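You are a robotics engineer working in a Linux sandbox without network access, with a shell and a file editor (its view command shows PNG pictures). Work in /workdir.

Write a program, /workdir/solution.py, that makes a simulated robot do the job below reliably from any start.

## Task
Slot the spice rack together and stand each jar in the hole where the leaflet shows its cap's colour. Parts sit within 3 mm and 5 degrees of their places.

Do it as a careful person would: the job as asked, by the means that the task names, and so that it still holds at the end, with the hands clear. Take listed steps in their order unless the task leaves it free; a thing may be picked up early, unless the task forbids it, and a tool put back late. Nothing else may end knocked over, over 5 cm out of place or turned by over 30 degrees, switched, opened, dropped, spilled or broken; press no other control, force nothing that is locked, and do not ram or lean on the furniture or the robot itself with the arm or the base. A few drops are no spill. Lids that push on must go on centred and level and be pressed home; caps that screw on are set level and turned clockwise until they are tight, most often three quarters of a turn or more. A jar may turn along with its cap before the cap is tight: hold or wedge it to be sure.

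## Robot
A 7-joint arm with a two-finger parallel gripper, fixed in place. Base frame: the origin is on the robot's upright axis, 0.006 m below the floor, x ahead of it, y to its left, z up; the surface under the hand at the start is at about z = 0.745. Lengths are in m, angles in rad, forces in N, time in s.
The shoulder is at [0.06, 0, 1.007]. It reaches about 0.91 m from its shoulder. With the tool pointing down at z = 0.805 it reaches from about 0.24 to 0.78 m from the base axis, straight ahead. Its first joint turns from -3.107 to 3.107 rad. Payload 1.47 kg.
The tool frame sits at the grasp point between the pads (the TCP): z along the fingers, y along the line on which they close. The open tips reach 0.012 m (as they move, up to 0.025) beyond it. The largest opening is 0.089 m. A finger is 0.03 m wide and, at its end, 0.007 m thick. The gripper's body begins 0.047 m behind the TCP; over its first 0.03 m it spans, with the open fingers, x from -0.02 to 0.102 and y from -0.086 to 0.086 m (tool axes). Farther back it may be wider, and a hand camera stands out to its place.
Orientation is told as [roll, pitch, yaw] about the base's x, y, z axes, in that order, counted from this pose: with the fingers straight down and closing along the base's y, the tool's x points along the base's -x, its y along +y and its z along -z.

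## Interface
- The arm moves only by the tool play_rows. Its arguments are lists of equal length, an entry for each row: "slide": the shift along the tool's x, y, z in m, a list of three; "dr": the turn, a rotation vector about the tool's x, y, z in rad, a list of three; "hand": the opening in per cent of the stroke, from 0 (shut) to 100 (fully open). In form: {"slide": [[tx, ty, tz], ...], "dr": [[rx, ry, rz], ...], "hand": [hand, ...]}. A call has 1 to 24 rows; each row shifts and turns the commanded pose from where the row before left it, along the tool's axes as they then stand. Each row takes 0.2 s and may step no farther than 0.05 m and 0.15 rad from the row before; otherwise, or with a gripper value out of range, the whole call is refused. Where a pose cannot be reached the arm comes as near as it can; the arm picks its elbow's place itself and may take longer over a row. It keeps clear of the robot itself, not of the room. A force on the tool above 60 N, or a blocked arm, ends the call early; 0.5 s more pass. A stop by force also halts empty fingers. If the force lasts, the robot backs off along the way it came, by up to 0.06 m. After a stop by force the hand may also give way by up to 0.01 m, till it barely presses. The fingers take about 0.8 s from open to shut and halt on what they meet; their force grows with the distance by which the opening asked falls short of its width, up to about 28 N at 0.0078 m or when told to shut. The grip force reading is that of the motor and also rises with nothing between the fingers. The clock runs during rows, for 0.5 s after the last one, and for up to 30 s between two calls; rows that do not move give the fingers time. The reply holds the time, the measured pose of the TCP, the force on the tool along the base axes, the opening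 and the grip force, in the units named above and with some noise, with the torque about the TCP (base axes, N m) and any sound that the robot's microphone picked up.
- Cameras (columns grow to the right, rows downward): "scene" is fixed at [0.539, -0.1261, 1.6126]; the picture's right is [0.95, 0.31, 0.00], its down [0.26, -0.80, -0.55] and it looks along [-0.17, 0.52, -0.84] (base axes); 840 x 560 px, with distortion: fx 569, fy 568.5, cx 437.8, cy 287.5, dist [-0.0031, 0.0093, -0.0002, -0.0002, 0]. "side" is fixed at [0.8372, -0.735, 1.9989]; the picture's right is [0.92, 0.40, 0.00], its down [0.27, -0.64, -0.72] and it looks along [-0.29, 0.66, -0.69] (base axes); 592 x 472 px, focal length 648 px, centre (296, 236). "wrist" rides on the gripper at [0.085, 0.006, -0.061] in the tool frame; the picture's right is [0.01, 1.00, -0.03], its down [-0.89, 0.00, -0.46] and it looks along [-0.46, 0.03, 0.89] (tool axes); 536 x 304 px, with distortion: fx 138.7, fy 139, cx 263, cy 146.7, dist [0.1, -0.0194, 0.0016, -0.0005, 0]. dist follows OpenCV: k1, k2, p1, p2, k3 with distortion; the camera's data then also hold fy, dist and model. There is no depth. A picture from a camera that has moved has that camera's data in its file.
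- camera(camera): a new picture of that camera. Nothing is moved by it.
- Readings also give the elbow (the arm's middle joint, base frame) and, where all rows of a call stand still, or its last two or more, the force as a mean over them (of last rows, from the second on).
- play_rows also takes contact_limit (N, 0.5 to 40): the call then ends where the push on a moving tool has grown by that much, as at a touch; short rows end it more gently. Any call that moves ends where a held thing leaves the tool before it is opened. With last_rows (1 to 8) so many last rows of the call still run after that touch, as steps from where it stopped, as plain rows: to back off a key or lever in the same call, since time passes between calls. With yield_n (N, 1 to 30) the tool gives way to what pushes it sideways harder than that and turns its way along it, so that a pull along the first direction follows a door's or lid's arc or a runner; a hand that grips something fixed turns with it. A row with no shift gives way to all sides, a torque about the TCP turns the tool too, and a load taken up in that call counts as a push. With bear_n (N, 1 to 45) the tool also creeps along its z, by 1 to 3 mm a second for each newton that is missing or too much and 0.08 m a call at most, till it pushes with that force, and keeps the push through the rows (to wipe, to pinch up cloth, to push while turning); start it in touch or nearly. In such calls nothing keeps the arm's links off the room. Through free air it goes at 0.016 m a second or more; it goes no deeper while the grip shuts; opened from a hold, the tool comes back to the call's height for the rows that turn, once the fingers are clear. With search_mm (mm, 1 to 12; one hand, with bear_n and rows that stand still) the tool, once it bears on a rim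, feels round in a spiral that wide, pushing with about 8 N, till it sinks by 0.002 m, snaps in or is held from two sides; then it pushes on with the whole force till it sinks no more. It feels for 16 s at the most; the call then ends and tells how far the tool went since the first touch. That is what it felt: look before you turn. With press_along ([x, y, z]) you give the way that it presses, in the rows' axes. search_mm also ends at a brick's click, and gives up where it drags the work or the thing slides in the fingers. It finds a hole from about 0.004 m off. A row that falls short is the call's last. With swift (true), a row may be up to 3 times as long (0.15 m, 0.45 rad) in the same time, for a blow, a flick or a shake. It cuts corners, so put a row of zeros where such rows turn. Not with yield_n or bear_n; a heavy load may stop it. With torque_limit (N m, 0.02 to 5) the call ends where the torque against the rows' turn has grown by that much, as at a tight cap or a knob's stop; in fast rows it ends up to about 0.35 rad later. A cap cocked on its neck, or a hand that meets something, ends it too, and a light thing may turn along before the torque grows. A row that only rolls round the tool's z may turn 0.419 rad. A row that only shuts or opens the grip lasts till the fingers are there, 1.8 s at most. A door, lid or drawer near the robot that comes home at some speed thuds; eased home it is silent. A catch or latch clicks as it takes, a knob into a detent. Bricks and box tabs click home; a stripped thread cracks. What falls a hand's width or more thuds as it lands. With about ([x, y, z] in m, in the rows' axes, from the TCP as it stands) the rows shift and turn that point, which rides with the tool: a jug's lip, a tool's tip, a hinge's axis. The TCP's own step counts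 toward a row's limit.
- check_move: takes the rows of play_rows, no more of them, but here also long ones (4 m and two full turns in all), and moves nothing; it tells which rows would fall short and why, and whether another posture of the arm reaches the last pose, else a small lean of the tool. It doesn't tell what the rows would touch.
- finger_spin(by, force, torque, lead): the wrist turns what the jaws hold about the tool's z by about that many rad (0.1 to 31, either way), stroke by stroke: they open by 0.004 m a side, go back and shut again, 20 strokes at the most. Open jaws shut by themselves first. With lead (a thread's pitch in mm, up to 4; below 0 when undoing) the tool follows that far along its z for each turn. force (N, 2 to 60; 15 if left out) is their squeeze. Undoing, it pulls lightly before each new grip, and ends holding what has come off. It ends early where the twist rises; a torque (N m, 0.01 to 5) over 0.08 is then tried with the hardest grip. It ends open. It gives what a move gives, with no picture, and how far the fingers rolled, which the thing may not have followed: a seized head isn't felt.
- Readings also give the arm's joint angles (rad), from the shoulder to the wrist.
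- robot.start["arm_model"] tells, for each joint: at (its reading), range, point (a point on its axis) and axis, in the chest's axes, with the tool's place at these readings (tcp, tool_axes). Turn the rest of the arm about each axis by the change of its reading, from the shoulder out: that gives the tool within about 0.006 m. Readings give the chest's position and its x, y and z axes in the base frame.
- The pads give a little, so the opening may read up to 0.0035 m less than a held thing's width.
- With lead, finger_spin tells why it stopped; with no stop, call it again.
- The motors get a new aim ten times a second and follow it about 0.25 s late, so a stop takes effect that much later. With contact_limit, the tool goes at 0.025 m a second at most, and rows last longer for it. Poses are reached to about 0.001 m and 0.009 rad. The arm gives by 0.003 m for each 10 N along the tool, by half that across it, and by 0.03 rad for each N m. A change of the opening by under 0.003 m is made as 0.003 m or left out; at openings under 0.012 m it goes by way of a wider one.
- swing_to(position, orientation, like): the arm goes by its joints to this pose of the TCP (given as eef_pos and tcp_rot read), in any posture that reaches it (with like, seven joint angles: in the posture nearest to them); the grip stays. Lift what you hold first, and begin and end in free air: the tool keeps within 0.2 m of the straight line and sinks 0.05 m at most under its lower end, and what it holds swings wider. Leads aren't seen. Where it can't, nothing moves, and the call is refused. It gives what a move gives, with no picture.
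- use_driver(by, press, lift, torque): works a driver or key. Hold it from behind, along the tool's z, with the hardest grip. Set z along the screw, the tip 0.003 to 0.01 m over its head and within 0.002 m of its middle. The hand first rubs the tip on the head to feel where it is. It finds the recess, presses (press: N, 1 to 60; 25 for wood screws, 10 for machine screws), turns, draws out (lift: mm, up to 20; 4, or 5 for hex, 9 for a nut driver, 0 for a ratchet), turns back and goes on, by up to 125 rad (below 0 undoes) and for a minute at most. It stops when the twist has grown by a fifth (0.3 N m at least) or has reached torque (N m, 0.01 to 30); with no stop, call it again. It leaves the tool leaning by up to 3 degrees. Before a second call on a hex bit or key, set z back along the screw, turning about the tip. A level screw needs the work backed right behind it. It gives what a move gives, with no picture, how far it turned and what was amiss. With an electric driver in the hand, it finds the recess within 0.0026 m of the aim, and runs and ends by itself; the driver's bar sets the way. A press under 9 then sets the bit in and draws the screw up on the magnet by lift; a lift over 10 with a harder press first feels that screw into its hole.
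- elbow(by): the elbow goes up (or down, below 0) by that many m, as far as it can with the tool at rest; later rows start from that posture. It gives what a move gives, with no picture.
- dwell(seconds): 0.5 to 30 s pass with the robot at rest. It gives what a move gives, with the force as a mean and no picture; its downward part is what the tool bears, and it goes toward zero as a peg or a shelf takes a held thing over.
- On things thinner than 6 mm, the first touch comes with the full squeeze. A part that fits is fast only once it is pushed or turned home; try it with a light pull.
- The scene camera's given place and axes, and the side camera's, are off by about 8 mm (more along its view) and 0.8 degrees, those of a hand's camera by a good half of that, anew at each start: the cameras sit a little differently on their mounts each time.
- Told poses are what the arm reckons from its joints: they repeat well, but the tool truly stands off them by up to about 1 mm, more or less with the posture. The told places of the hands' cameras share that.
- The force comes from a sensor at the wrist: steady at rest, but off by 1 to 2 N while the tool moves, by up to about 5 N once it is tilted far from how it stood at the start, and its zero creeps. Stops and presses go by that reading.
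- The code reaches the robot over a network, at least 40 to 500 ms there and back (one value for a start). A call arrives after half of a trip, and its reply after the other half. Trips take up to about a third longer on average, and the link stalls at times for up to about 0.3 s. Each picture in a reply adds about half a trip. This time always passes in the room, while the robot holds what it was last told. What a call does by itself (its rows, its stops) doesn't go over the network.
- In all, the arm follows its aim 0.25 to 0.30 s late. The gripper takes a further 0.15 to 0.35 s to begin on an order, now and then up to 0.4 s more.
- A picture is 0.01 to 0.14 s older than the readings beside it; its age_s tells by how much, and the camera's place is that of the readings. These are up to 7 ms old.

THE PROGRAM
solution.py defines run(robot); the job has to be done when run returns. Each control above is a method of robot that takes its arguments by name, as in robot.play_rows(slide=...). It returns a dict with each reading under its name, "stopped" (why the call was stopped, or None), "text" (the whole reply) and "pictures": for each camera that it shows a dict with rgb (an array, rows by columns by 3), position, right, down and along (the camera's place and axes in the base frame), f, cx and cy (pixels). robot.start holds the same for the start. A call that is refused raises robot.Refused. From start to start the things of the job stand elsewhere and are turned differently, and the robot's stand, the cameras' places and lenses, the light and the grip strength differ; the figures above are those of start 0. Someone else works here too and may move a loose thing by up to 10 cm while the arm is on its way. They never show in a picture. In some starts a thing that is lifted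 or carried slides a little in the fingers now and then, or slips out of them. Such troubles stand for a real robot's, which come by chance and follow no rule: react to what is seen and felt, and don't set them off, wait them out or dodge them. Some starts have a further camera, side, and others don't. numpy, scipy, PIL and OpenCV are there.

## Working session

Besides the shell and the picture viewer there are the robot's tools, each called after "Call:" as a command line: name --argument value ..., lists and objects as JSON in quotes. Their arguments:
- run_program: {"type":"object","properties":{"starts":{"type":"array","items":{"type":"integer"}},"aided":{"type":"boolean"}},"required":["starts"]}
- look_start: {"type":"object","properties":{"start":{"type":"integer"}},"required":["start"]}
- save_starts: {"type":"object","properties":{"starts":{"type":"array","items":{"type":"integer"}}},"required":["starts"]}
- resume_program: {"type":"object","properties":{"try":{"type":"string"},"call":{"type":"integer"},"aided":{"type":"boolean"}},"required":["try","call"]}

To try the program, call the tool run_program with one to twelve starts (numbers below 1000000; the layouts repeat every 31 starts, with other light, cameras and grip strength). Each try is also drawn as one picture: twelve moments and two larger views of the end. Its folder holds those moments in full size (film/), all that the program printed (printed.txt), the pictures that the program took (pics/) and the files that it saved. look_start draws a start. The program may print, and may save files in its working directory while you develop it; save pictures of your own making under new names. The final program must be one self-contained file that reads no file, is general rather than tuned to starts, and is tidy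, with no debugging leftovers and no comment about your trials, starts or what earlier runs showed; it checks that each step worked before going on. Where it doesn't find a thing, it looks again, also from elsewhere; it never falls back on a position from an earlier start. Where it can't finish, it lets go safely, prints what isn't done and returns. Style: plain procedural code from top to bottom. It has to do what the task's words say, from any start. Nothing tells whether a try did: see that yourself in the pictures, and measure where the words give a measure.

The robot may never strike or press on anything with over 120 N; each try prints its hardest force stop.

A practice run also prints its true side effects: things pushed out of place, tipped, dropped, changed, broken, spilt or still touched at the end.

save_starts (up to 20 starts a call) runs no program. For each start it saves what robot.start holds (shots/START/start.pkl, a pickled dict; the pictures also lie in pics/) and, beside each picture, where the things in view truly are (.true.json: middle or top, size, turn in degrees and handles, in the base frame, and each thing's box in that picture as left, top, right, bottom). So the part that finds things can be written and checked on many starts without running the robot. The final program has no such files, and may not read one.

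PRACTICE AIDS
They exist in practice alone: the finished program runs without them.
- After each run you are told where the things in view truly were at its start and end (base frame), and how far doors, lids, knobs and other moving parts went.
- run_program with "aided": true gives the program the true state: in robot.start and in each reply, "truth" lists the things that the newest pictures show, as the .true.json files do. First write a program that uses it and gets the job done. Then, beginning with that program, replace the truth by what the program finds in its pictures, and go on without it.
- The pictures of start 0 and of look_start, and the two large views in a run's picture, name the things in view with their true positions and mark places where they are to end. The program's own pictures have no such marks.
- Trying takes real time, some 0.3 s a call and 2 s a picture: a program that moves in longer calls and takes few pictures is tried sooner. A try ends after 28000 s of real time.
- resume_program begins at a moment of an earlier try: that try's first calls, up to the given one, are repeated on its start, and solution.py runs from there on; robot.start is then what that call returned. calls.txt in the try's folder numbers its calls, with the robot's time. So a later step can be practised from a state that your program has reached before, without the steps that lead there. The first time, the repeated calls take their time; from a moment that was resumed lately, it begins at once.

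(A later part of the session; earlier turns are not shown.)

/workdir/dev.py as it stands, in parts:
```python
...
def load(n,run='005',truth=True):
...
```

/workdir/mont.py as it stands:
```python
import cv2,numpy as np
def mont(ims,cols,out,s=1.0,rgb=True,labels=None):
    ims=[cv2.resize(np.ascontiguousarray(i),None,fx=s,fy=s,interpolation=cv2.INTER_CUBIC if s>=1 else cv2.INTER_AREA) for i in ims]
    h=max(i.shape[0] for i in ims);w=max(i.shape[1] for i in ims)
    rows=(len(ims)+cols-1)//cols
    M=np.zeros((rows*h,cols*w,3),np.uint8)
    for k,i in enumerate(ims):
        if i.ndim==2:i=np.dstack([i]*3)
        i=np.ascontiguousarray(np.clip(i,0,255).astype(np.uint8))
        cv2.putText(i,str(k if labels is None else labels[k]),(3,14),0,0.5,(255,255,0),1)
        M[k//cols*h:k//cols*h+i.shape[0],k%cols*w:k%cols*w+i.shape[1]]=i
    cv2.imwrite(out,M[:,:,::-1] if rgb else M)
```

```bash
cd /workdir && cat src/b_vision.py && cat dev.py && cat exp/mot.py && cat exp/survey.py && cat t_cal.py
```

```text
# ---------------------------------------------------------------- pictures

def make_shot(w, name, picture):
    """A picture, balanced on the table's colour, with its camera's data and the robot's state."""
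    left, _, right = np.linalg.svd(np.c_[picture["right"], picture["down"], picture["along"]])
    tool = tool_pose(w["now"])
    shot = dict(name=name, told=frame(picture["position"], left @ right), drift=np.eye(4),
                focal=np.array([picture["f"], picture.get("fy", picture["f"])]),
                centre=np.array([picture["cx"], picture["cy"]]),
                dist=np.array(picture.get("dist", np.zeros(5)), float),
                image=np.asarray(picture["rgb"], np.float32) + 1,
                hand=[(tool @ pose, half) for pose, half in hand_boxes(w["now"]["gripper_width"])],
                arm=arm_balls(w, w["now"]["joint angles"]), load=None)
    if name == "wrist":
        del shot["hand"][3:5]
    if w["held"] is not None:
        shot["load"] = dict(kind=w["held"]["kind"], pose=tool @ w["grip"])
    spread = np.linspace(-0.3, 0.3, 41)
    colours = colours_at(w, shot, w["middle"] + np.array([[x, y, 0] for x in spread for y in spread]))
    if len(colours) < 100:
        colours = shot["image"][::8, ::8].reshape(-1, 3)
    pale = colours[colours.min(1) >= np.percentile(colours.min(1), 65)]
    shot["image"] /= np.median(pale, axis=0)
    return shot


def camera_pose(w, shot):
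    return shot["told"] @ w["mount"][shot["name"]] @ shot["drift"]


def project(w, shot, points):
    """Pixels of points in the base frame; points that the lens cannot show land far outside."""
    local = inward(camera_pose(w, shot), points)
    depth = np.maximum(local[..., 2], 1e-4)
    x, y = local[..., 0] / depth, local[..., 1] / depth
    k1, k2, p1, p2, k3 = shot["dist"]
    r2 = x * x + y * y
    gain = 1 + r2 * (k1 + r2 * (k2 + r2 * k3))
    pixels = np.stack([x * gain + 2 * p1 * x * y + p2 * (r2 + 2 * x * x),
                       y * gain + 2 * p2 * x * y + p1 * (r2 + 2 * y * y)], -1) * shot["focal"] + shot["centre"]
    pixels[(depth < 0.01) | (r2 > 6) | (1 + r2 * (3 * k1 + r2 * (5 * k2 + r2 * 7 * k3)) < 0.4)] = -1000
    return pixels


def sight_lines(w, shot, pixels):
    """Unit directions in the base frame along which the pixels look."""
    flat = ((np.asarray(pixels, float) - shot["centre"]) / shot["focal"])[:, None]
    flat = cv2.undistortPointsIter(flat, np.eye(3), shot["dist"], None, None, (3, 30, 1e-9))[:, 0]
    return unit(np.c_[flat, np.ones(len(flat))] @ camera_pose(w, shot)[:3, :3].T)


def in_picture(shot, pixels, margin=3):
    return np.all((pixels > margin) & (pixels < np.array(shot["image"].shape[1::-1]) - 1 - margin), -1)


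def sample(image, pixels):
    """The image's values at a grid of pixels."""
    return cv2.remap(image, pixels.astype(np.float32), None, cv2.INTER_LINEAR, borderMode=cv2.BORDER_REPLICATE)


def colours_at(w, shot, points):
    """Colours of those of the points that lie in the picture."""
    pixels = project(w, shot, points)
    cells = np.round(pixels[in_picture(shot, pixels)]).astype(int)
    return shot["image"][cells[:, 1], cells[:, 0]]


def box_crossing(starts, eye, half):
    """Between which shares of their way to the eye lines from the starts are inside a box."""
    way = eye - starts
    way[np.abs(way) < 1e-9] = 1e-9
    a, b = (-half - starts) / way, (half - starts) / way
    return np.maximum(np.minimum(a, b).max(-1), 0), np.minimum(np.maximum(a, b).min(-1), 1)


def behind_thing(w, thing, points, eye, margin):
    """Which points a thing, grown by a margin in millimetres, hides from the eye."""
    shape = SHAPES[thing["kind"]]
    starts, eye = inward(thing["pose"], points) / w["mm"], inward(thing["pose"], eye) / w["mm"]
    enter, leave = box_crossing(starts, eye, shape["half"] + margin)
    hidden = enter < leave
    if hidden.any():
        shares = np.linspace(enter[hidden], leave[hidden], 10)[1:-1, :, None]
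        path = starts[hidden] + shares * (eye - starts[hidden])
        hidden[hidden.copy()] = (shape_distance(shape, path) < margin).any(0)
    return hidden


def behind_robot(w, shot, points):
    """Which points the hand or the arm hides in a picture."""
    eye = camera_pose(w, shot)[:3, 3]
    hidden = np.zeros(len(points), bool)
    for pose, half in shot["hand"]:
        enter, leave = box_crossing(inward(pose, points), inward(pose, eye), half + 0.002)
        hidden |= enter < leave
    if shot["name"] != "wrist":
        centres, radii = shot["arm"]
        passing = np.sum((centres - eye) ** 2, 1) - (unit(points - eye) @ (centres - eye).T) ** 2
        hidden |= (passing < radii ** 2).any(1)
    return hidden


def in_sight(w, shot, thing, points):
    """Which of a thing's surface points a picture shows."""
    eye = camera_pose(w, shot)[:3, 3]
    seen = in_picture(shot, project(w, shot, points))
    points = points[seen]
    if len(points):
        hidden = behind_robot(w, shot, points) | behind_thing(w, thing, points, eye, -0.5)
        others = [t for t in w["things"] if t is not thing and t is not w["held"] and t["pose"] is not None]
        if shot["load"] is not None and thing is not w["held"]:
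            others.append(shot["load"])
        for other in others:
            hidden |= behind_thing(w, other, points, eye, 1.0)
        seen[seen.copy()] = ~hidden
    return seen


# ---------------------------------------------------------------- fitting shapes to edges

TO_EDGE_CHANNELS = np.array([[0.27, 0.27, 0.27], [0.9, 0.0, -0.9], [-0.7, 1.4, -0.7]], np.float32)
WOOD_TINT = {"foot": [1, 0, -1], "shelf": [1, 0, -1], "side": [0.3, 0.7, -1], "riser": [0.3, 0.7, -1],
             "holder": [0.3, 0.7, -1], "jar": [0, 0, 0]}


def board_edges(shape, eye, pixel):
    """A board's edges as an eye sees them: points, tangents, outward ways, and whether the wood ends there."""
    rim, half = shape["rim"], shape["half"][2]
    normals = np.c_[shape["normals"], np.zeros(len(rim))]
    tangents = np.cross(UP, normals)
    facing = np.copysign(1, eye[2])
    near, far = np.c_[rim, np.full(len(rim), facing * half)], np.c_[rim, np.full(len(rim), -facing * half)]
    sight = eye - near
    wall_shown = np.sum(normals * sight, 1) > 0
    wall_pixels = 2 * half * np.abs(unit(np.cross(sight, tangents))[:, 2]) / np.linalg.norm(sight, axis=1) / pixel
    far_hidden = shape_distance(shape, (far + (eye - far) * 2 * half / (abs(eye[2]) + half)) * [1, 1, 0]) < 0
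    face_shown = abs(eye[2]) > half
    plain = ~wall_shown & face_shown
    thin = wall_shown & (wall_pixels < 1.2) & ~far_hidden
    broad = wall_shown & ((wall_pixels > 3) | far_hidden)
    sideways = np.tile(facing * UP, (len(rim), 1))
    groups = [(near, normals, plain, 1), ((near + far) / 2, normals, thin, 1),
              (far, -sideways, broad, 1), (near, sideways, broad, 0 if face_shown else 1)]
    return [np.concatenate(column) for column in zip(*[
        (points[use], tangents[use], ways[use], np.full(use.sum(), ends)) for points, ways, use, ends in groups])]


def jar_edges(eye):
    """A jar's edges as an eye sees them, in the same form as a board's."""
    angles = bearing(eye) + np.arange(24) * np.pi / 12
    radial = np.c_[np.cos(angles), np.sin(angles), np.zeros(24)]
    front = radial @ eye > JAR_RADIUS + 0.3 * np.linalg.norm(eye)
    back = radial @ eye < JAR_RADIUS
    top = JAR_HEIGHT / 2
    rings = [(top, CAP_RADIUS, ~back | (eye[2] > top)), (top - CAP_HEIGHT, CAP_RADIUS, front),
             (-top, JAR_RADIUS, back if eye[2] < -top else front)]
    parts = [(radial[use] * radius + z * UP, np.cross(UP, radial[use]), radial[use]) for z, radius, use in rings]
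    if front.any():
        heights = np.linspace(-top + 6, top - 4, 15)
        radii = np.where(heights > top - CAP_HEIGHT, CAP_RADIUS, JAR_RADIUS)
        for way in (-1, 1):
            angle = bearing(eye) + way * np.arccos(JAR_RADIUS / np.hypot(eye[0], eye[1]))
            flank = np.tile([np.cos(angle), np.sin(angle), 0], (15, 1))
            parts.append((flank * radii[:, None] + heights[:, None] * UP, np.tile(UP, (15, 1)), flank))
    points, tangents, ways = [np.vstack(column) for column in zip(*parts)]
    return points, tangents, ways, np.zeros(len(points))


def visible_edges(w, shot, thing):
    """The edges of a thing that a picture should show, in the thing's own millimetres."""
    eye = inward(thing["pose"], camera_pose(w, shot)[:3, 3]) / w["mm"]
    if thing["kind"] == "jar":
        edges = jar_edges(eye)
    else:
        edges = board_edges(SHAPES[thing["kind"]], eye, 1 / shot["focal"][0])
    points = outward(thing["pose"], edges[0] * w["mm"])
    seen = in_sight(w, shot, thing, points) & (np.abs(np.sum(unit(eye - edges[0]) * edges[1], 1)) < 0.97)
    if thing["kind"] in ("side", "riser") and abs(thing["pose"][2, 2]) < 0.5:
        seen &= points[:, 2] > w["table"] + (FOOT_HEIGHT + 3) * w["mm"]  # rails and shade hide the lower edge
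    return [column[seen] for column in edges]


def measure_edges(w, shot, thing, edges, reach):
    """Look across each expected edge for the real one.

    Gives the points, how many pixels each moves per metre, the misses in pixels and the edges' strengths.
    """
    points = outward(thing["pose"], edges[0] * w["mm"])
    axes = thing["pose"][:3, :3]
    pixels = project(w, shot, points + np.vstack([np.zeros(3), np.eye(3) * 1e-5])[:, None])
    slopes = (pixels[1:] - pixels[0]) / 1e-5
    along = unit(np.einsum("knj,nk->nj", slopes, edges[1] @ axes.T))
    across = along[:, ::-1] * [1, -1]
    rates = np.einsum("knj,nj->nk", slopes, across)
    outwards = np.sign(np.sum(rates * (edges[2] @ axes.T), 1)) * edges[3]
    spans = np.clip(reach * np.linalg.norm(rates, axis=1), 1.5, 14)[:, None]
    steps = np.arange(-np.ceil(spans.max()) - 3, np.ceil(spans.max()) + 3.1, 0.5)
    line = pixels[0][:, None] + steps[:, None] * across[:, None]
    profile = sum(sample(shot["image"], line + side * along[:, None]) for side in (-1.2, 0, 1.2)) / 3
    change = 2 * ndimage.gaussian_filter1d(profile, 1.3, axis=1, order=1)
    strength = np.linalg.norm(change @ TO_EDGE_CHANNELS.T, axis=2)
    peak = (strength >= np.roll(strength, 1, 1)) & (strength > np.roll(strength, -1, 1)) & (np.abs(steps) <= spans)
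    wrong_way = (change @ WOOD_TINT[thing["kind"]]) * outwards[:, None] > 0
    merit = peak * strength * np.where(wrong_way, 0.15, 1)
    best = np.clip(np.argmax(np.sqrt(merit) * np.exp(-0.5 * (steps / spans) ** 2), 1), 1, len(steps) - 2)
    rows = np.arange(len(best))
    a, b, c = strength[rows, best - 1], strength[rows, best], strength[rows, best + 1]
    misses = steps[best] + np.clip(0.25 * (c - a) / np.maximum(2 * b - a - c, 1e-9), -0.5, 0.5)
    return points, rates, misses, np.clip(merit[rows, best] / 0.04 - 0.25, 0, 1)


def leeway(shift, swing, axes=np.eye(3)):
    """Stiffness of a pose against shifts (mm) along and swings (degrees) about given axes."""
    both = np.kron(np.eye(2), axes)
    return both @ np.diag(np.r_[np.array(shift) * MM, np.array(swing) * DEG] ** -2.0) @ both.T


RESTING = leeway([10, 10, 2], [0.02, 0.02, 8])
LEVEL = leeway([10, 10, 0.1], [0.02, 0.02, 8])
TUMBLED = leeway([10, 10, 10], [8, 8, 8])
MOUNT_LEEWAY = {"scene": leeway([8, 8, 14], [0.8] * 3), "wrist": leeway([4, 4, 8], [0.5] * 3)}
DRIFT_LEEWAY = {"scene": leeway([0.4] * 3, [0.01] * 3), "wrist": leeway([0.25] * 3, [0.04] * 3)}
EDGE_NOISE = 0.7


def fit(w, shots, groups, reaches=(5, 3, 1.5, 1), cameras=(), scale=False):
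    """Move rigid groups of things, given as (things, leeway), until their edges meet those in the pictures.

    The named cameras' mounts and the kit's scale are fitted along if asked. Each thing is given its
    "support" (the share of its expected edges that were found) and "shown" (how many were expected).
    """
    stiffness = [stiff for _, stiff in groups] + [DRIFT_LEEWAY[shot["name"]] for shot in shots]
    stiffness += [MOUNT_LEEWAY[name] for name in cameras]
    size = 6 * len(stiffness) + 1
    prior = np.zeros((size, size))
    for i, stiff in enumerate(stiffness):
        prior[6 * i:6 * i + 6, 6 * i:6 * i + 6] = stiff
    prior[-1, -1] = 1e3 if scale else 1e14
    total = np.zeros(size)
    for reach in reaches:
        blocks = edge_equations(w, shots, groups, cameras, reach * MM)
        step = np.zeros(size)
        for width in (1.0, 0.6, 0.4, 0.3):
            matrix, pull = prior.copy(), -prior @ total
            for _, columns, slopes, misses, strengths, spans in blocks:
                weights = strengths / (1 + ((misses - slopes @ step[columns]) / (width * spans)) ** 2) ** 2
                weighted = slopes.T * weights / EDGE_NOISE ** 2
                matrix[np.ix_(columns, columns)] += weighted @ slopes
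                pull[columns] += weighted @ misses
            step = np.linalg.solve(matrix, pull)
        total += step
        moves = list(step[:-1].reshape(-1, 6))
        for things, _ in groups:
            move, pivot = moves.pop(0), things[0]["pose"][:3, 3]
            for thing in things:
                thing["pose"] = shifted(turned(thing["pose"], move[3:], pivot), move[:3])
        for holder, key in [(shot, "drift") for shot in shots] + [(w["mount"], name) for name in cameras]:
            move = moves.pop(0)
            holder[key] = holder[key] @ frame(move[:3], turn(move[3:]))
        w["mm"] *= 1 + step[-1] * scale
    for thing in [thing for things, _ in groups for thing in things]:
        found = [strengths * (np.abs(misses - slopes @ step[columns]) < 0.45 * spans)
                 for owner, columns, slopes, misses, strengths, spans in blocks if owner is thing]
        thing["shown"] = sum(len(part) for part in found)
        thing["support"] = sum(part.sum() for part in found) / (thing["shown"] + 4)
    for shot in shots:
        shot["drift"] = np.eye(4)


def edge_equations(w, shots, groups, cameras, reach):
    """For each thing in each picture: how its edges' misses depend on the unknowns of a fit."""
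    blocks = []
    scale_column = 6 * (len(groups) + len(shots) + len(cameras))
    for s, shot in enumerate(shots):
        camera = camera_pose(w, shot)
        camera_slots = [len(groups) + s]
        if shot["name"] in cameras:
            camera_slots.append(len(groups) + len(shots) + cameras.index(shot["name"]))
        for g, (things, _) in enumerate(groups):
            columns = np.r_[np.ravel([6 * slot + np.arange(6) for slot in [g] + camera_slots]), scale_column]
            for thing in things:
                edges = visible_edges(w, shot, thing)
                if len(edges[0]) < 3:
                    continue
                points, rates, misses, strengths = measure_edges(w, shot, thing, edges, reach)
                by_thing = np.c_[rates, np.cross(points - things[0]["pose"][:3, 3], rates)]
                by_camera = -np.c_[rates @ camera[:3, :3], np.cross(points - camera[:3, 3], rates) @ camera[:3, :3]]
                by_scale = np.sum(rates * (points - thing["pose"][:3, 3]), 1)
                slopes = np.column_stack([by_thing] + [by_camera] * len(camera_slots) + [by_scale])
                spans = np.clip(reach * np.linalg.norm(rates, axis=1), 2.2, 14)
                blocks.append((thing, columns, slopes, misses, strengths, spans))
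    return blocks
import pickle,json,glob,time,sys
for f in sorted(glob.glob('/workdir/src/*.py')): exec(compile(open(f).read(),f,'exec'))
from mont import mont
np.set_printoptions(suppress=True,linewidth=170,precision=3)
KIND={'spice rack foot':'foot','stepped side':'side','jar holder':'holder','riser board':'riser','step shelf':'shelf'}
class Rb: pass
def true_pose(t):
    k=KIND.get(t['name'],'jar');Z=turn([0,0,t['yaw']*DEG])
    R=Z
    if k=='side':R=Z@turn([0,0,np.pi/2])@ON_EDGE
    if k=='riser' or (k=='jar' and t['tilt']>45):R=Z@ON_EDGE
    return k,frame(t['centre'],R)
def world(st):
    rb=Rb();rb.start=st
    return dict(robot=rb,now=st,held=None,mm=MM,things=[],mount=dict(scene=np.eye(4),wrist=np.eye(4)),middle=np.array([0.4,0.38,0.74]),table=0.74,leaflet=None)
def load(n,run='005',truth=True):
    st,L=pickle.load(open(f'/workdir/runs/{run}_start{n}/log.pkl','rb'))
    w=world(st)
    T=list(st['truth'])
    for l in L:
        for t in l['truth'] or []:
            if 'jar' in t['name'] and t['name'] not in [u['name'] for u in T]: T.append(t)
    w['middle']=np.array(T[0]['centre'])
    w['table']=T[0]['foot_top_z'][0]
    if truth:
        w['things']=[dict(zip(('kind','pose'),true_pose(t)),name=t['name']) for t in T]
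        w['mm']=T[0]['size'][0]/270
    shots=[]
    for l in L:
        w['now']=l['now'];shots.append(make_shot(w,l['name'],l['pic']))
    return w,shots,T
def draw(w,shot,things=None,s=2,box=None):
    im=np.clip(shot['image']*170,0,255).astype(np.uint8)
    im=cv2.resize(im,None,fx=s,fy=s,interpolation=cv2.INTER_CUBIC)
    for t in things or w['things']:
        if t['pose'] is None: continue
        e=visible_edges(w,shot,t)
        if len(e[0])<3:continue
        P,r,m,q=measure_edges(w,shot,t,e,0.001)
        for uv,mi,qi in zip(project(w,shot,P),m,q):
            cv2.circle(im,tuple(np.round((uv+0.5)*s-0.5).astype(int)),1,(0,255,0) if abs(mi)<1 and qi>0.3 else (255,0,0),-1)
    if box: im=im[int(box[1]*s):int(box[3]*s),int(box[0]*s):int(box[2]*s)]
    return im
import numpy as np, pickle, cv2
from scipy.spatial.transform import Rotation
def turn(v): return cv2.Rodrigues(np.asarray(v, float))[0]
def frame(p=(0,0,0), R=np.eye(3)):
    T=np.eye(4);T[:3,:3]=R;T[:3,3]=p;return T
DOWN=np.diag([1.,-1,-1])
def facing(h,pitch=0,roll=0): return turn([0,0,h])@DOWN@turn([roll,0,0])@turn([0,pitch,0])
def tool_pose(r): return frame(r['eef_pos'],Rotation.from_euler('xyz',r['tcp_rot']).as_matrix()@np.diag([-1.,1,-1]))
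def wrap(a): return (a+np.pi)%(2*np.pi)-np.pi
def split(T):
    M=T[:3,:3]@DOWN
    h=np.arctan2(M[1,0]-M[0,1],M[0,0]+M[1,1])
    lean=Rotation.from_matrix(turn([0,0,-h])@M).as_rotvec()
    a=np.arctan2(T[1,3],T[0,3])
    return np.r_[a,np.hypot(T[0,3],T[1,3]),T[2,3],wrap(h-a),lean]
def join(v): return frame([v[1]*np.cos(v[0]),v[1]*np.sin(v[0]),v[2]],turn([0,0,v[0]+v[3]])@turn(v[4:])@DOWN)
def play(w,poses,**kw):
    for k in range(0,len(poses),24):
        ch=poses[k:k+24]
        st=[np.linalg.inv(a)@b for a,b in zip([w['aim']]+ch,ch)]
        w['now']=w['robot'].play_rows(slide=[s[:3,3].tolist() for s in st],dr=[Rotation.from_matrix(s[:3,:3]).as_rotvec().tolist() for s in st],hand=[w['hand']]*len(ch),**kw)
        w['aim']=ch[-1]
        if w['now']['stopped']:
            print('STOP',w['now']['stopped'][:80]);w['aim']=tool_pose(w['now']);return False
    return True
def sweep(w,goal):
    a,b=split(w['aim']),split(goal);d=b-a
    n=int(np.ceil(max(np.linalg.norm([d[0]*max(a[1],b[1]),d[1],d[2]])/0.04,np.linalg.norm([d[0]+d[3],*d[4:]])/0.135,1)))
    ok=play(w,[join(a+d*(i+1)/n) for i in range(n)]+[goal])
    e=np.linalg.norm(tool_pose(w['now'])[:3,3]-goal[:3,3])
    if e>0.002:print('short',e)
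    return ok
def shot(w,cam):
    r=w['robot'].camera(camera=cam)
    return dict(name=cam,pic=r['pictures'][cam],now={k:v for k,v in w['now'].items() if k not in('pictures','truth')},truth=r.get('truth'))
def aimed(c,R,h):
    al=R@np.array([-0.46,0,0.89])
    return frame(np.array(c)+al*h/al[2]-R@np.array([0.085,0,-0.061]),R)
import numpy as np, pickle, cv2
from scipy.spatial.transform import Rotation
def turn(v): return cv2.Rodrigues(np.asarray(v, float))[0]
def frame(p=(0,0,0), R=np.eye(3)):
    T=np.eye(4);T[:3,:3]=R;T[:3,3]=p;return T
DOWN=np.diag([1.,-1,-1])
def facing(h,pitch=0,roll=0): return turn([0,0,h])@DOWN@turn([roll,0,0])@turn([0,pitch,0])
def tool_pose(r): return frame(r['eef_pos'],Rotation.from_euler('xyz',r['tcp_rot']).as_matrix()@np.diag([-1.,1,-1]))
def wrap(a): return (a+np.pi)%(2*np.pi)-np.pi
def split(T):
    M=T[:3,:3]@DOWN
    h=np.arctan2(M[1,0]-M[0,1],M[0,0]+M[1,1])
    lean=Rotation.from_matrix(turn([0,0,-h])@M).as_rotvec()
    a=np.arctan2(T[1,3],T[0,3])
    return np.r_[a,np.hypot(T[0,3],T[1,3]),T[2,3],wrap(h-a),lean]
def join(v): return frame([v[1]*np.cos(v[0]),v[1]*np.sin(v[0]),v[2]],turn([0,0,v[0]+v[3]])@turn(v[4:])@DOWN)
def play(w,poses,**kw):
    for k in range(0,len(poses),24):
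        ch=poses[k:k+24]
        st=[np.linalg.inv(a)@b for a,b in zip([w['aim']]+ch,ch)]
        w['now']=w['robot'].play_rows(slide=[s[:3,3].tolist() for s in st],dr=[Rotation.from_matrix(s[:3,:3]).as_rotvec().tolist() for s in st],hand=[w['hand']]*len(ch),**kw)
        w['aim']=ch[-1]
        if w['now']['stopped']:
            print('STOP',w['now']['stopped'][:80]);w['aim']=tool_pose(w['now']);return False
    return True
def sweep(w,goal):
    a,b=split(w['aim']),split(goal);d=b-a
    n=int(np.ceil(max(np.linalg.norm([d[0]*max(a[1],b[1]),d[1],d[2]])/0.04,np.linalg.norm([d[0]+d[3],*d[4:]])/0.135,1)))
    ok=play(w,[join(a+d*(i+1)/n) for i in range(n)]+[goal])
    e=np.linalg.norm(tool_pose(w['now'])[:3,3]-goal[:3,3])
    if e>0.002:print('short',e)
    return ok
def shot(w,cam):
    r=w['robot'].camera(camera=cam)
    return dict(name=cam,pic=r['pictures'][cam],now={k:v for k,v in w['now'].items() if k not in('pictures','truth')},truth=r.get('truth'))
def aimed(c,R,h):
    al=R@np.array([-0.46,0,0.89])
    return frame(np.array(c)+al*h/al[2]-R@np.array([0.085,0,-0.061]),R)
def run(robot):
    w=dict(robot=robot,now=robot.start,aim=tool_pose(robot.start),hand=100)
    foot=[t for t in robot.start['truth'] if 'foot' in t['name']][0]
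    c=np.array(foot['centre']);a=np.arctan2(c[1],c[0]);yaw=np.radians(foot['yaw'])
    ex=np.array([np.cos(yaw),np.sin(yaw),0]);ey=np.array([-ex[1],ex[0],0])
    log=[]
    sweep(w,frame([*w['aim'][:2,3],1.06],w['aim'][:3,:3]))
    g=join(np.r_[a,0.42,1.06,2.3,0,0,0]);sweep(w,g)
    w['now']=robot.swing_to(position=g[:3,3].tolist(),orientation=w['now']['tcp_rot'],like=[a,-0.3,0,2.1,0,1.35,-2.3])
    w['aim']=g
    for h,p,r,d in [(2.3,0,0,.24),(1.5,0.45,0,.26),(1.2,-0.1,0,.23),(0,0.3,0,.26),(0,-0.1,0,.23),(-1.2,-0.1,0,.23),(-1.5,0.45,0,.26),(-2.3,0,0,.24)]:
        sweep(w,aimed(c,facing(a+h,p,r),d));log.append(shot(w,'wrist'))
    for dx,dy in [(0.27,-0.1),(0.25,0.08),(0,-0.14),(-0.28,-0.06)]:
        t=c+dx*ex+dy*ey
        sweep(w,aimed(t,facing(np.arctan2(t[1],t[0]),0.25),0.32));log.append(shot(w,'wrist'))
    sweep(w,join(np.r_[a,0.3,1.1,0,0,0,0]));log.append(shot(w,'scene'))
    print(w['now']['joint angles'])
    pickle.dump((robot.start,log),open('log.pkl','wb'))
exec(open('dev.py').read())
for GAMMA in [1.0,2.2]:
  out={}
  for n in [1,2,3,6,7,9,10,11,13,15]:
    w,shots,T=load(n);t0=time.time();s0=w['mm']
    foot=w['things'][0]
    fit(w,shots,[([foot],leeway([10,10,10],[.02,.02,5]))],(16,12,8,5,3,1.5),('wrist','scene'),True)
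    m1=w['mount']['wrist'].copy()
    G=[([t],RESTING) for t in w['things'] if t['kind']!='jar' or t['pose'][2,2]>0.5]
    fit(w,shots,G,(6,4,2,1.5,1),('wrist','scene'),True)
    E=np.array([t['pose'][:3,3]-u['centre'] for t,u in zip(w['things'],T)])*1000
    m=w['mount']['wrist']
    print(n,'%.1fs'%(time.time()-t0),'scale %.4f'%(w['mm']/s0),np.round(m[:3,3]*1000,1),np.round((m-m1)[:3,3]*1000,1),'err',np.round(E[:7].mean(0),1),np.round(E[:7].std(0),1),np.round(E[7:].mean(0),1),np.round(E[7:].std(0),1),np.round([t['support'] for t in w['things'][:7]],2),round(min(t.get('support',1) for t in w['things'][7:]),2))
    out[n]=dict(mm=w['mm'],mount=w['mount'],things=w['things'])
    if n==1: mont([draw(w,shots[i],s=1.5) for i in (0,4,8,11)]+[draw(w,shots[-1],s=2,box=(180,150,582,378)),draw(w,shots[-1],s=2,box=(230,280,632,508))],2,'v/a.png')
  pickle.dump(out,open(f'cal{GAMMA}.pkl','wb'))
```

View /workdir/start0/pics/000_scene.png

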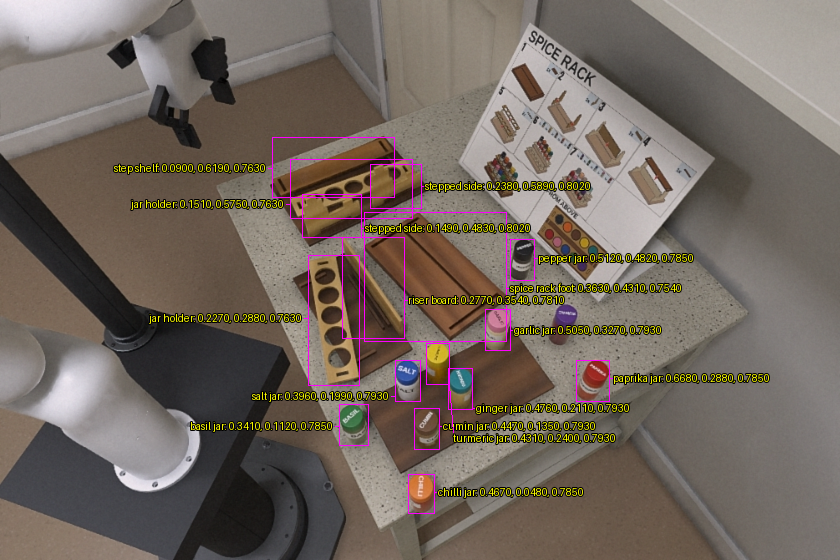

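```bash
cd /workdir && cat > t_view.py <<'E'
exec(open('dev.py').read())
ims=[];L=[]
for n in [1,2,3,6,7,9,10,11,13]:
    w,shots,T=load(n)
    ims.append(np.clip(shots[-1]['image']*170,0,255).astype(np.uint8));L.append(str(n))
mont(ims,3,'v/a.png',0.75,labels=L)
w,shots,T=load(6)
mont([np.clip(s['image']*170,0,255).astype(np.uint8) for s in shots[:12]],3,'v/b.png',1.0)
E
python3 t_view.py; cat t_leaf.py; cat mont.py
```

```text
exec(open('dev.py').read())
from meas import plane,ticks
cal=pickle.load(open('cal1.0.pkl','rb'))
def quads(w,sh):
    im=cv2.GaussianBlur(sh['image'],(0,0),0.7)
    m=cv2.morphologyEx((im.min(2)<0.72*im.max(2)).astype(np.uint8),cv2.MORPH_OPEN,np.ones((3,3),np.uint8))
    C=camera_pose(w,sh)
    for c in cv2.findContours(m,cv2.RETR_LIST,cv2.CHAIN_APPROX_NONE)[0]:
        if cv2.contourArea(c)<600 or not in_picture(sh,c[:,0],1).all():continue
        d=sight_lines(w,sh,c[:,0])@C[:3,:3];f=(d[:,:2]/d[:,2:]*200).astype(np.float32)
        q=cv2.approxPolyN(f[:,None],4).reshape(-1,2)
        if cv2.contourArea(f)<0.9*cv2.contourArea(q):continue
        k=np.zeros(m.shape,np.uint8);cv2.fillPoly(k,[c],1);px=im[k>0]
        if ((px[:,2]>px[:,0]*1.3).mean()>0.04): yield unit(np.c_[q/200,np.ones(4)])@C[:3,:3].T,C[:3,3]
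ims=[]
for n in cal:
    w,shots,T=load(n);w.update(cal[n]);ex=w['things'][0]['pose'][:3,0]
    A=np.zeros((4,3,3));B=np.zeros((4,3));ids=[]
    for i,sh in enumerate(shots):
        for d,e in quads(w,sh):
            P=e+d*((0.8-e[2])/d[:,2:]);P=(P-P.mean(0))@w['things'][0]['pose'][:3,:3]
            if np.cross(P[1]-P[0],P[2]-P[1])[2]<0:P=P[::-1];d=d[::-1]
            j=np.argmax(unit(np.roll(P,-1,0)-P)[:,0]);d=np.roll(d,-j,0)
            M=np.eye(3)-d[:,:,None]*d[:,None];A+=M;B+=M@e;ids.append(i)
    if len(ids)<2:print(n,ids);continue
    P=np.linalg.solve(A,B[...,None])[...,0];x=(P[1]+P[2]-P[0]-P[3])/2;y=(P[2]+P[3]-P[0]-P[1])/2;c=P.mean(0)
    print(n,ids,'s %.3f'%(w['mm']*1000),np.round(np.array([np.linalg.norm(x),np.linalg.norm(y),c[2]-w['table']])/w['mm'],1),'lean %.1f yaw %.1f'%(np.arcsin(unit(y)[2])/DEG,bearing(x)/DEG),inward(w['things'][0]['pose'],c))
    if n in(1,15):
        F=frame(c,np.c_[unit(x),unit(y),np.cross(unit(x),unit(y))]*w['mm']*1000);r0=(-.35,.15);r1=(-.07,.29)
        ims.append(np.clip(sample(shots[-1]['image'],project(w,shots[-1],plane(F,0,1,r0,r1,0,1/1500)))*170,0,255).astype(np.uint8))
mont(ims,2,'v/a.png')
import cv2,numpy as np
def mont(ims,cols,out,s=1.0,rgb=True,labels=None):
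    ims=[cv2.resize(np.ascontiguousarray(i),None,fx=s,fy=s,interpolation=cv2.INTER_CUBIC if s>=1 else cv2.INTER_AREA) for i in ims]
    h=max(i.shape[0] for i in ims);w=max(i.shape[1] for i in ims)
    rows=(len(ims)+cols-1)//cols
    M=np.zeros((rows*h,cols*w,3),np.uint8)
    for k,i in enumerate(ims):
        if i.ndim==2:i=np.dstack([i]*3)
        i=np.ascontiguousarray(np.clip(i,0,255).astype(np.uint8))
        cv2.putText(i,str(k if labels is None else labels[k]),(3,14),0,0.5,(255,255,0),1)
        M[k//cols*h:k//cols*h+i.shape[0],k%cols*w:k%cols*w+i.shape[1]]=i
    cv2.imwrite(out,M[:,:,::-1] if rgb else M)
```

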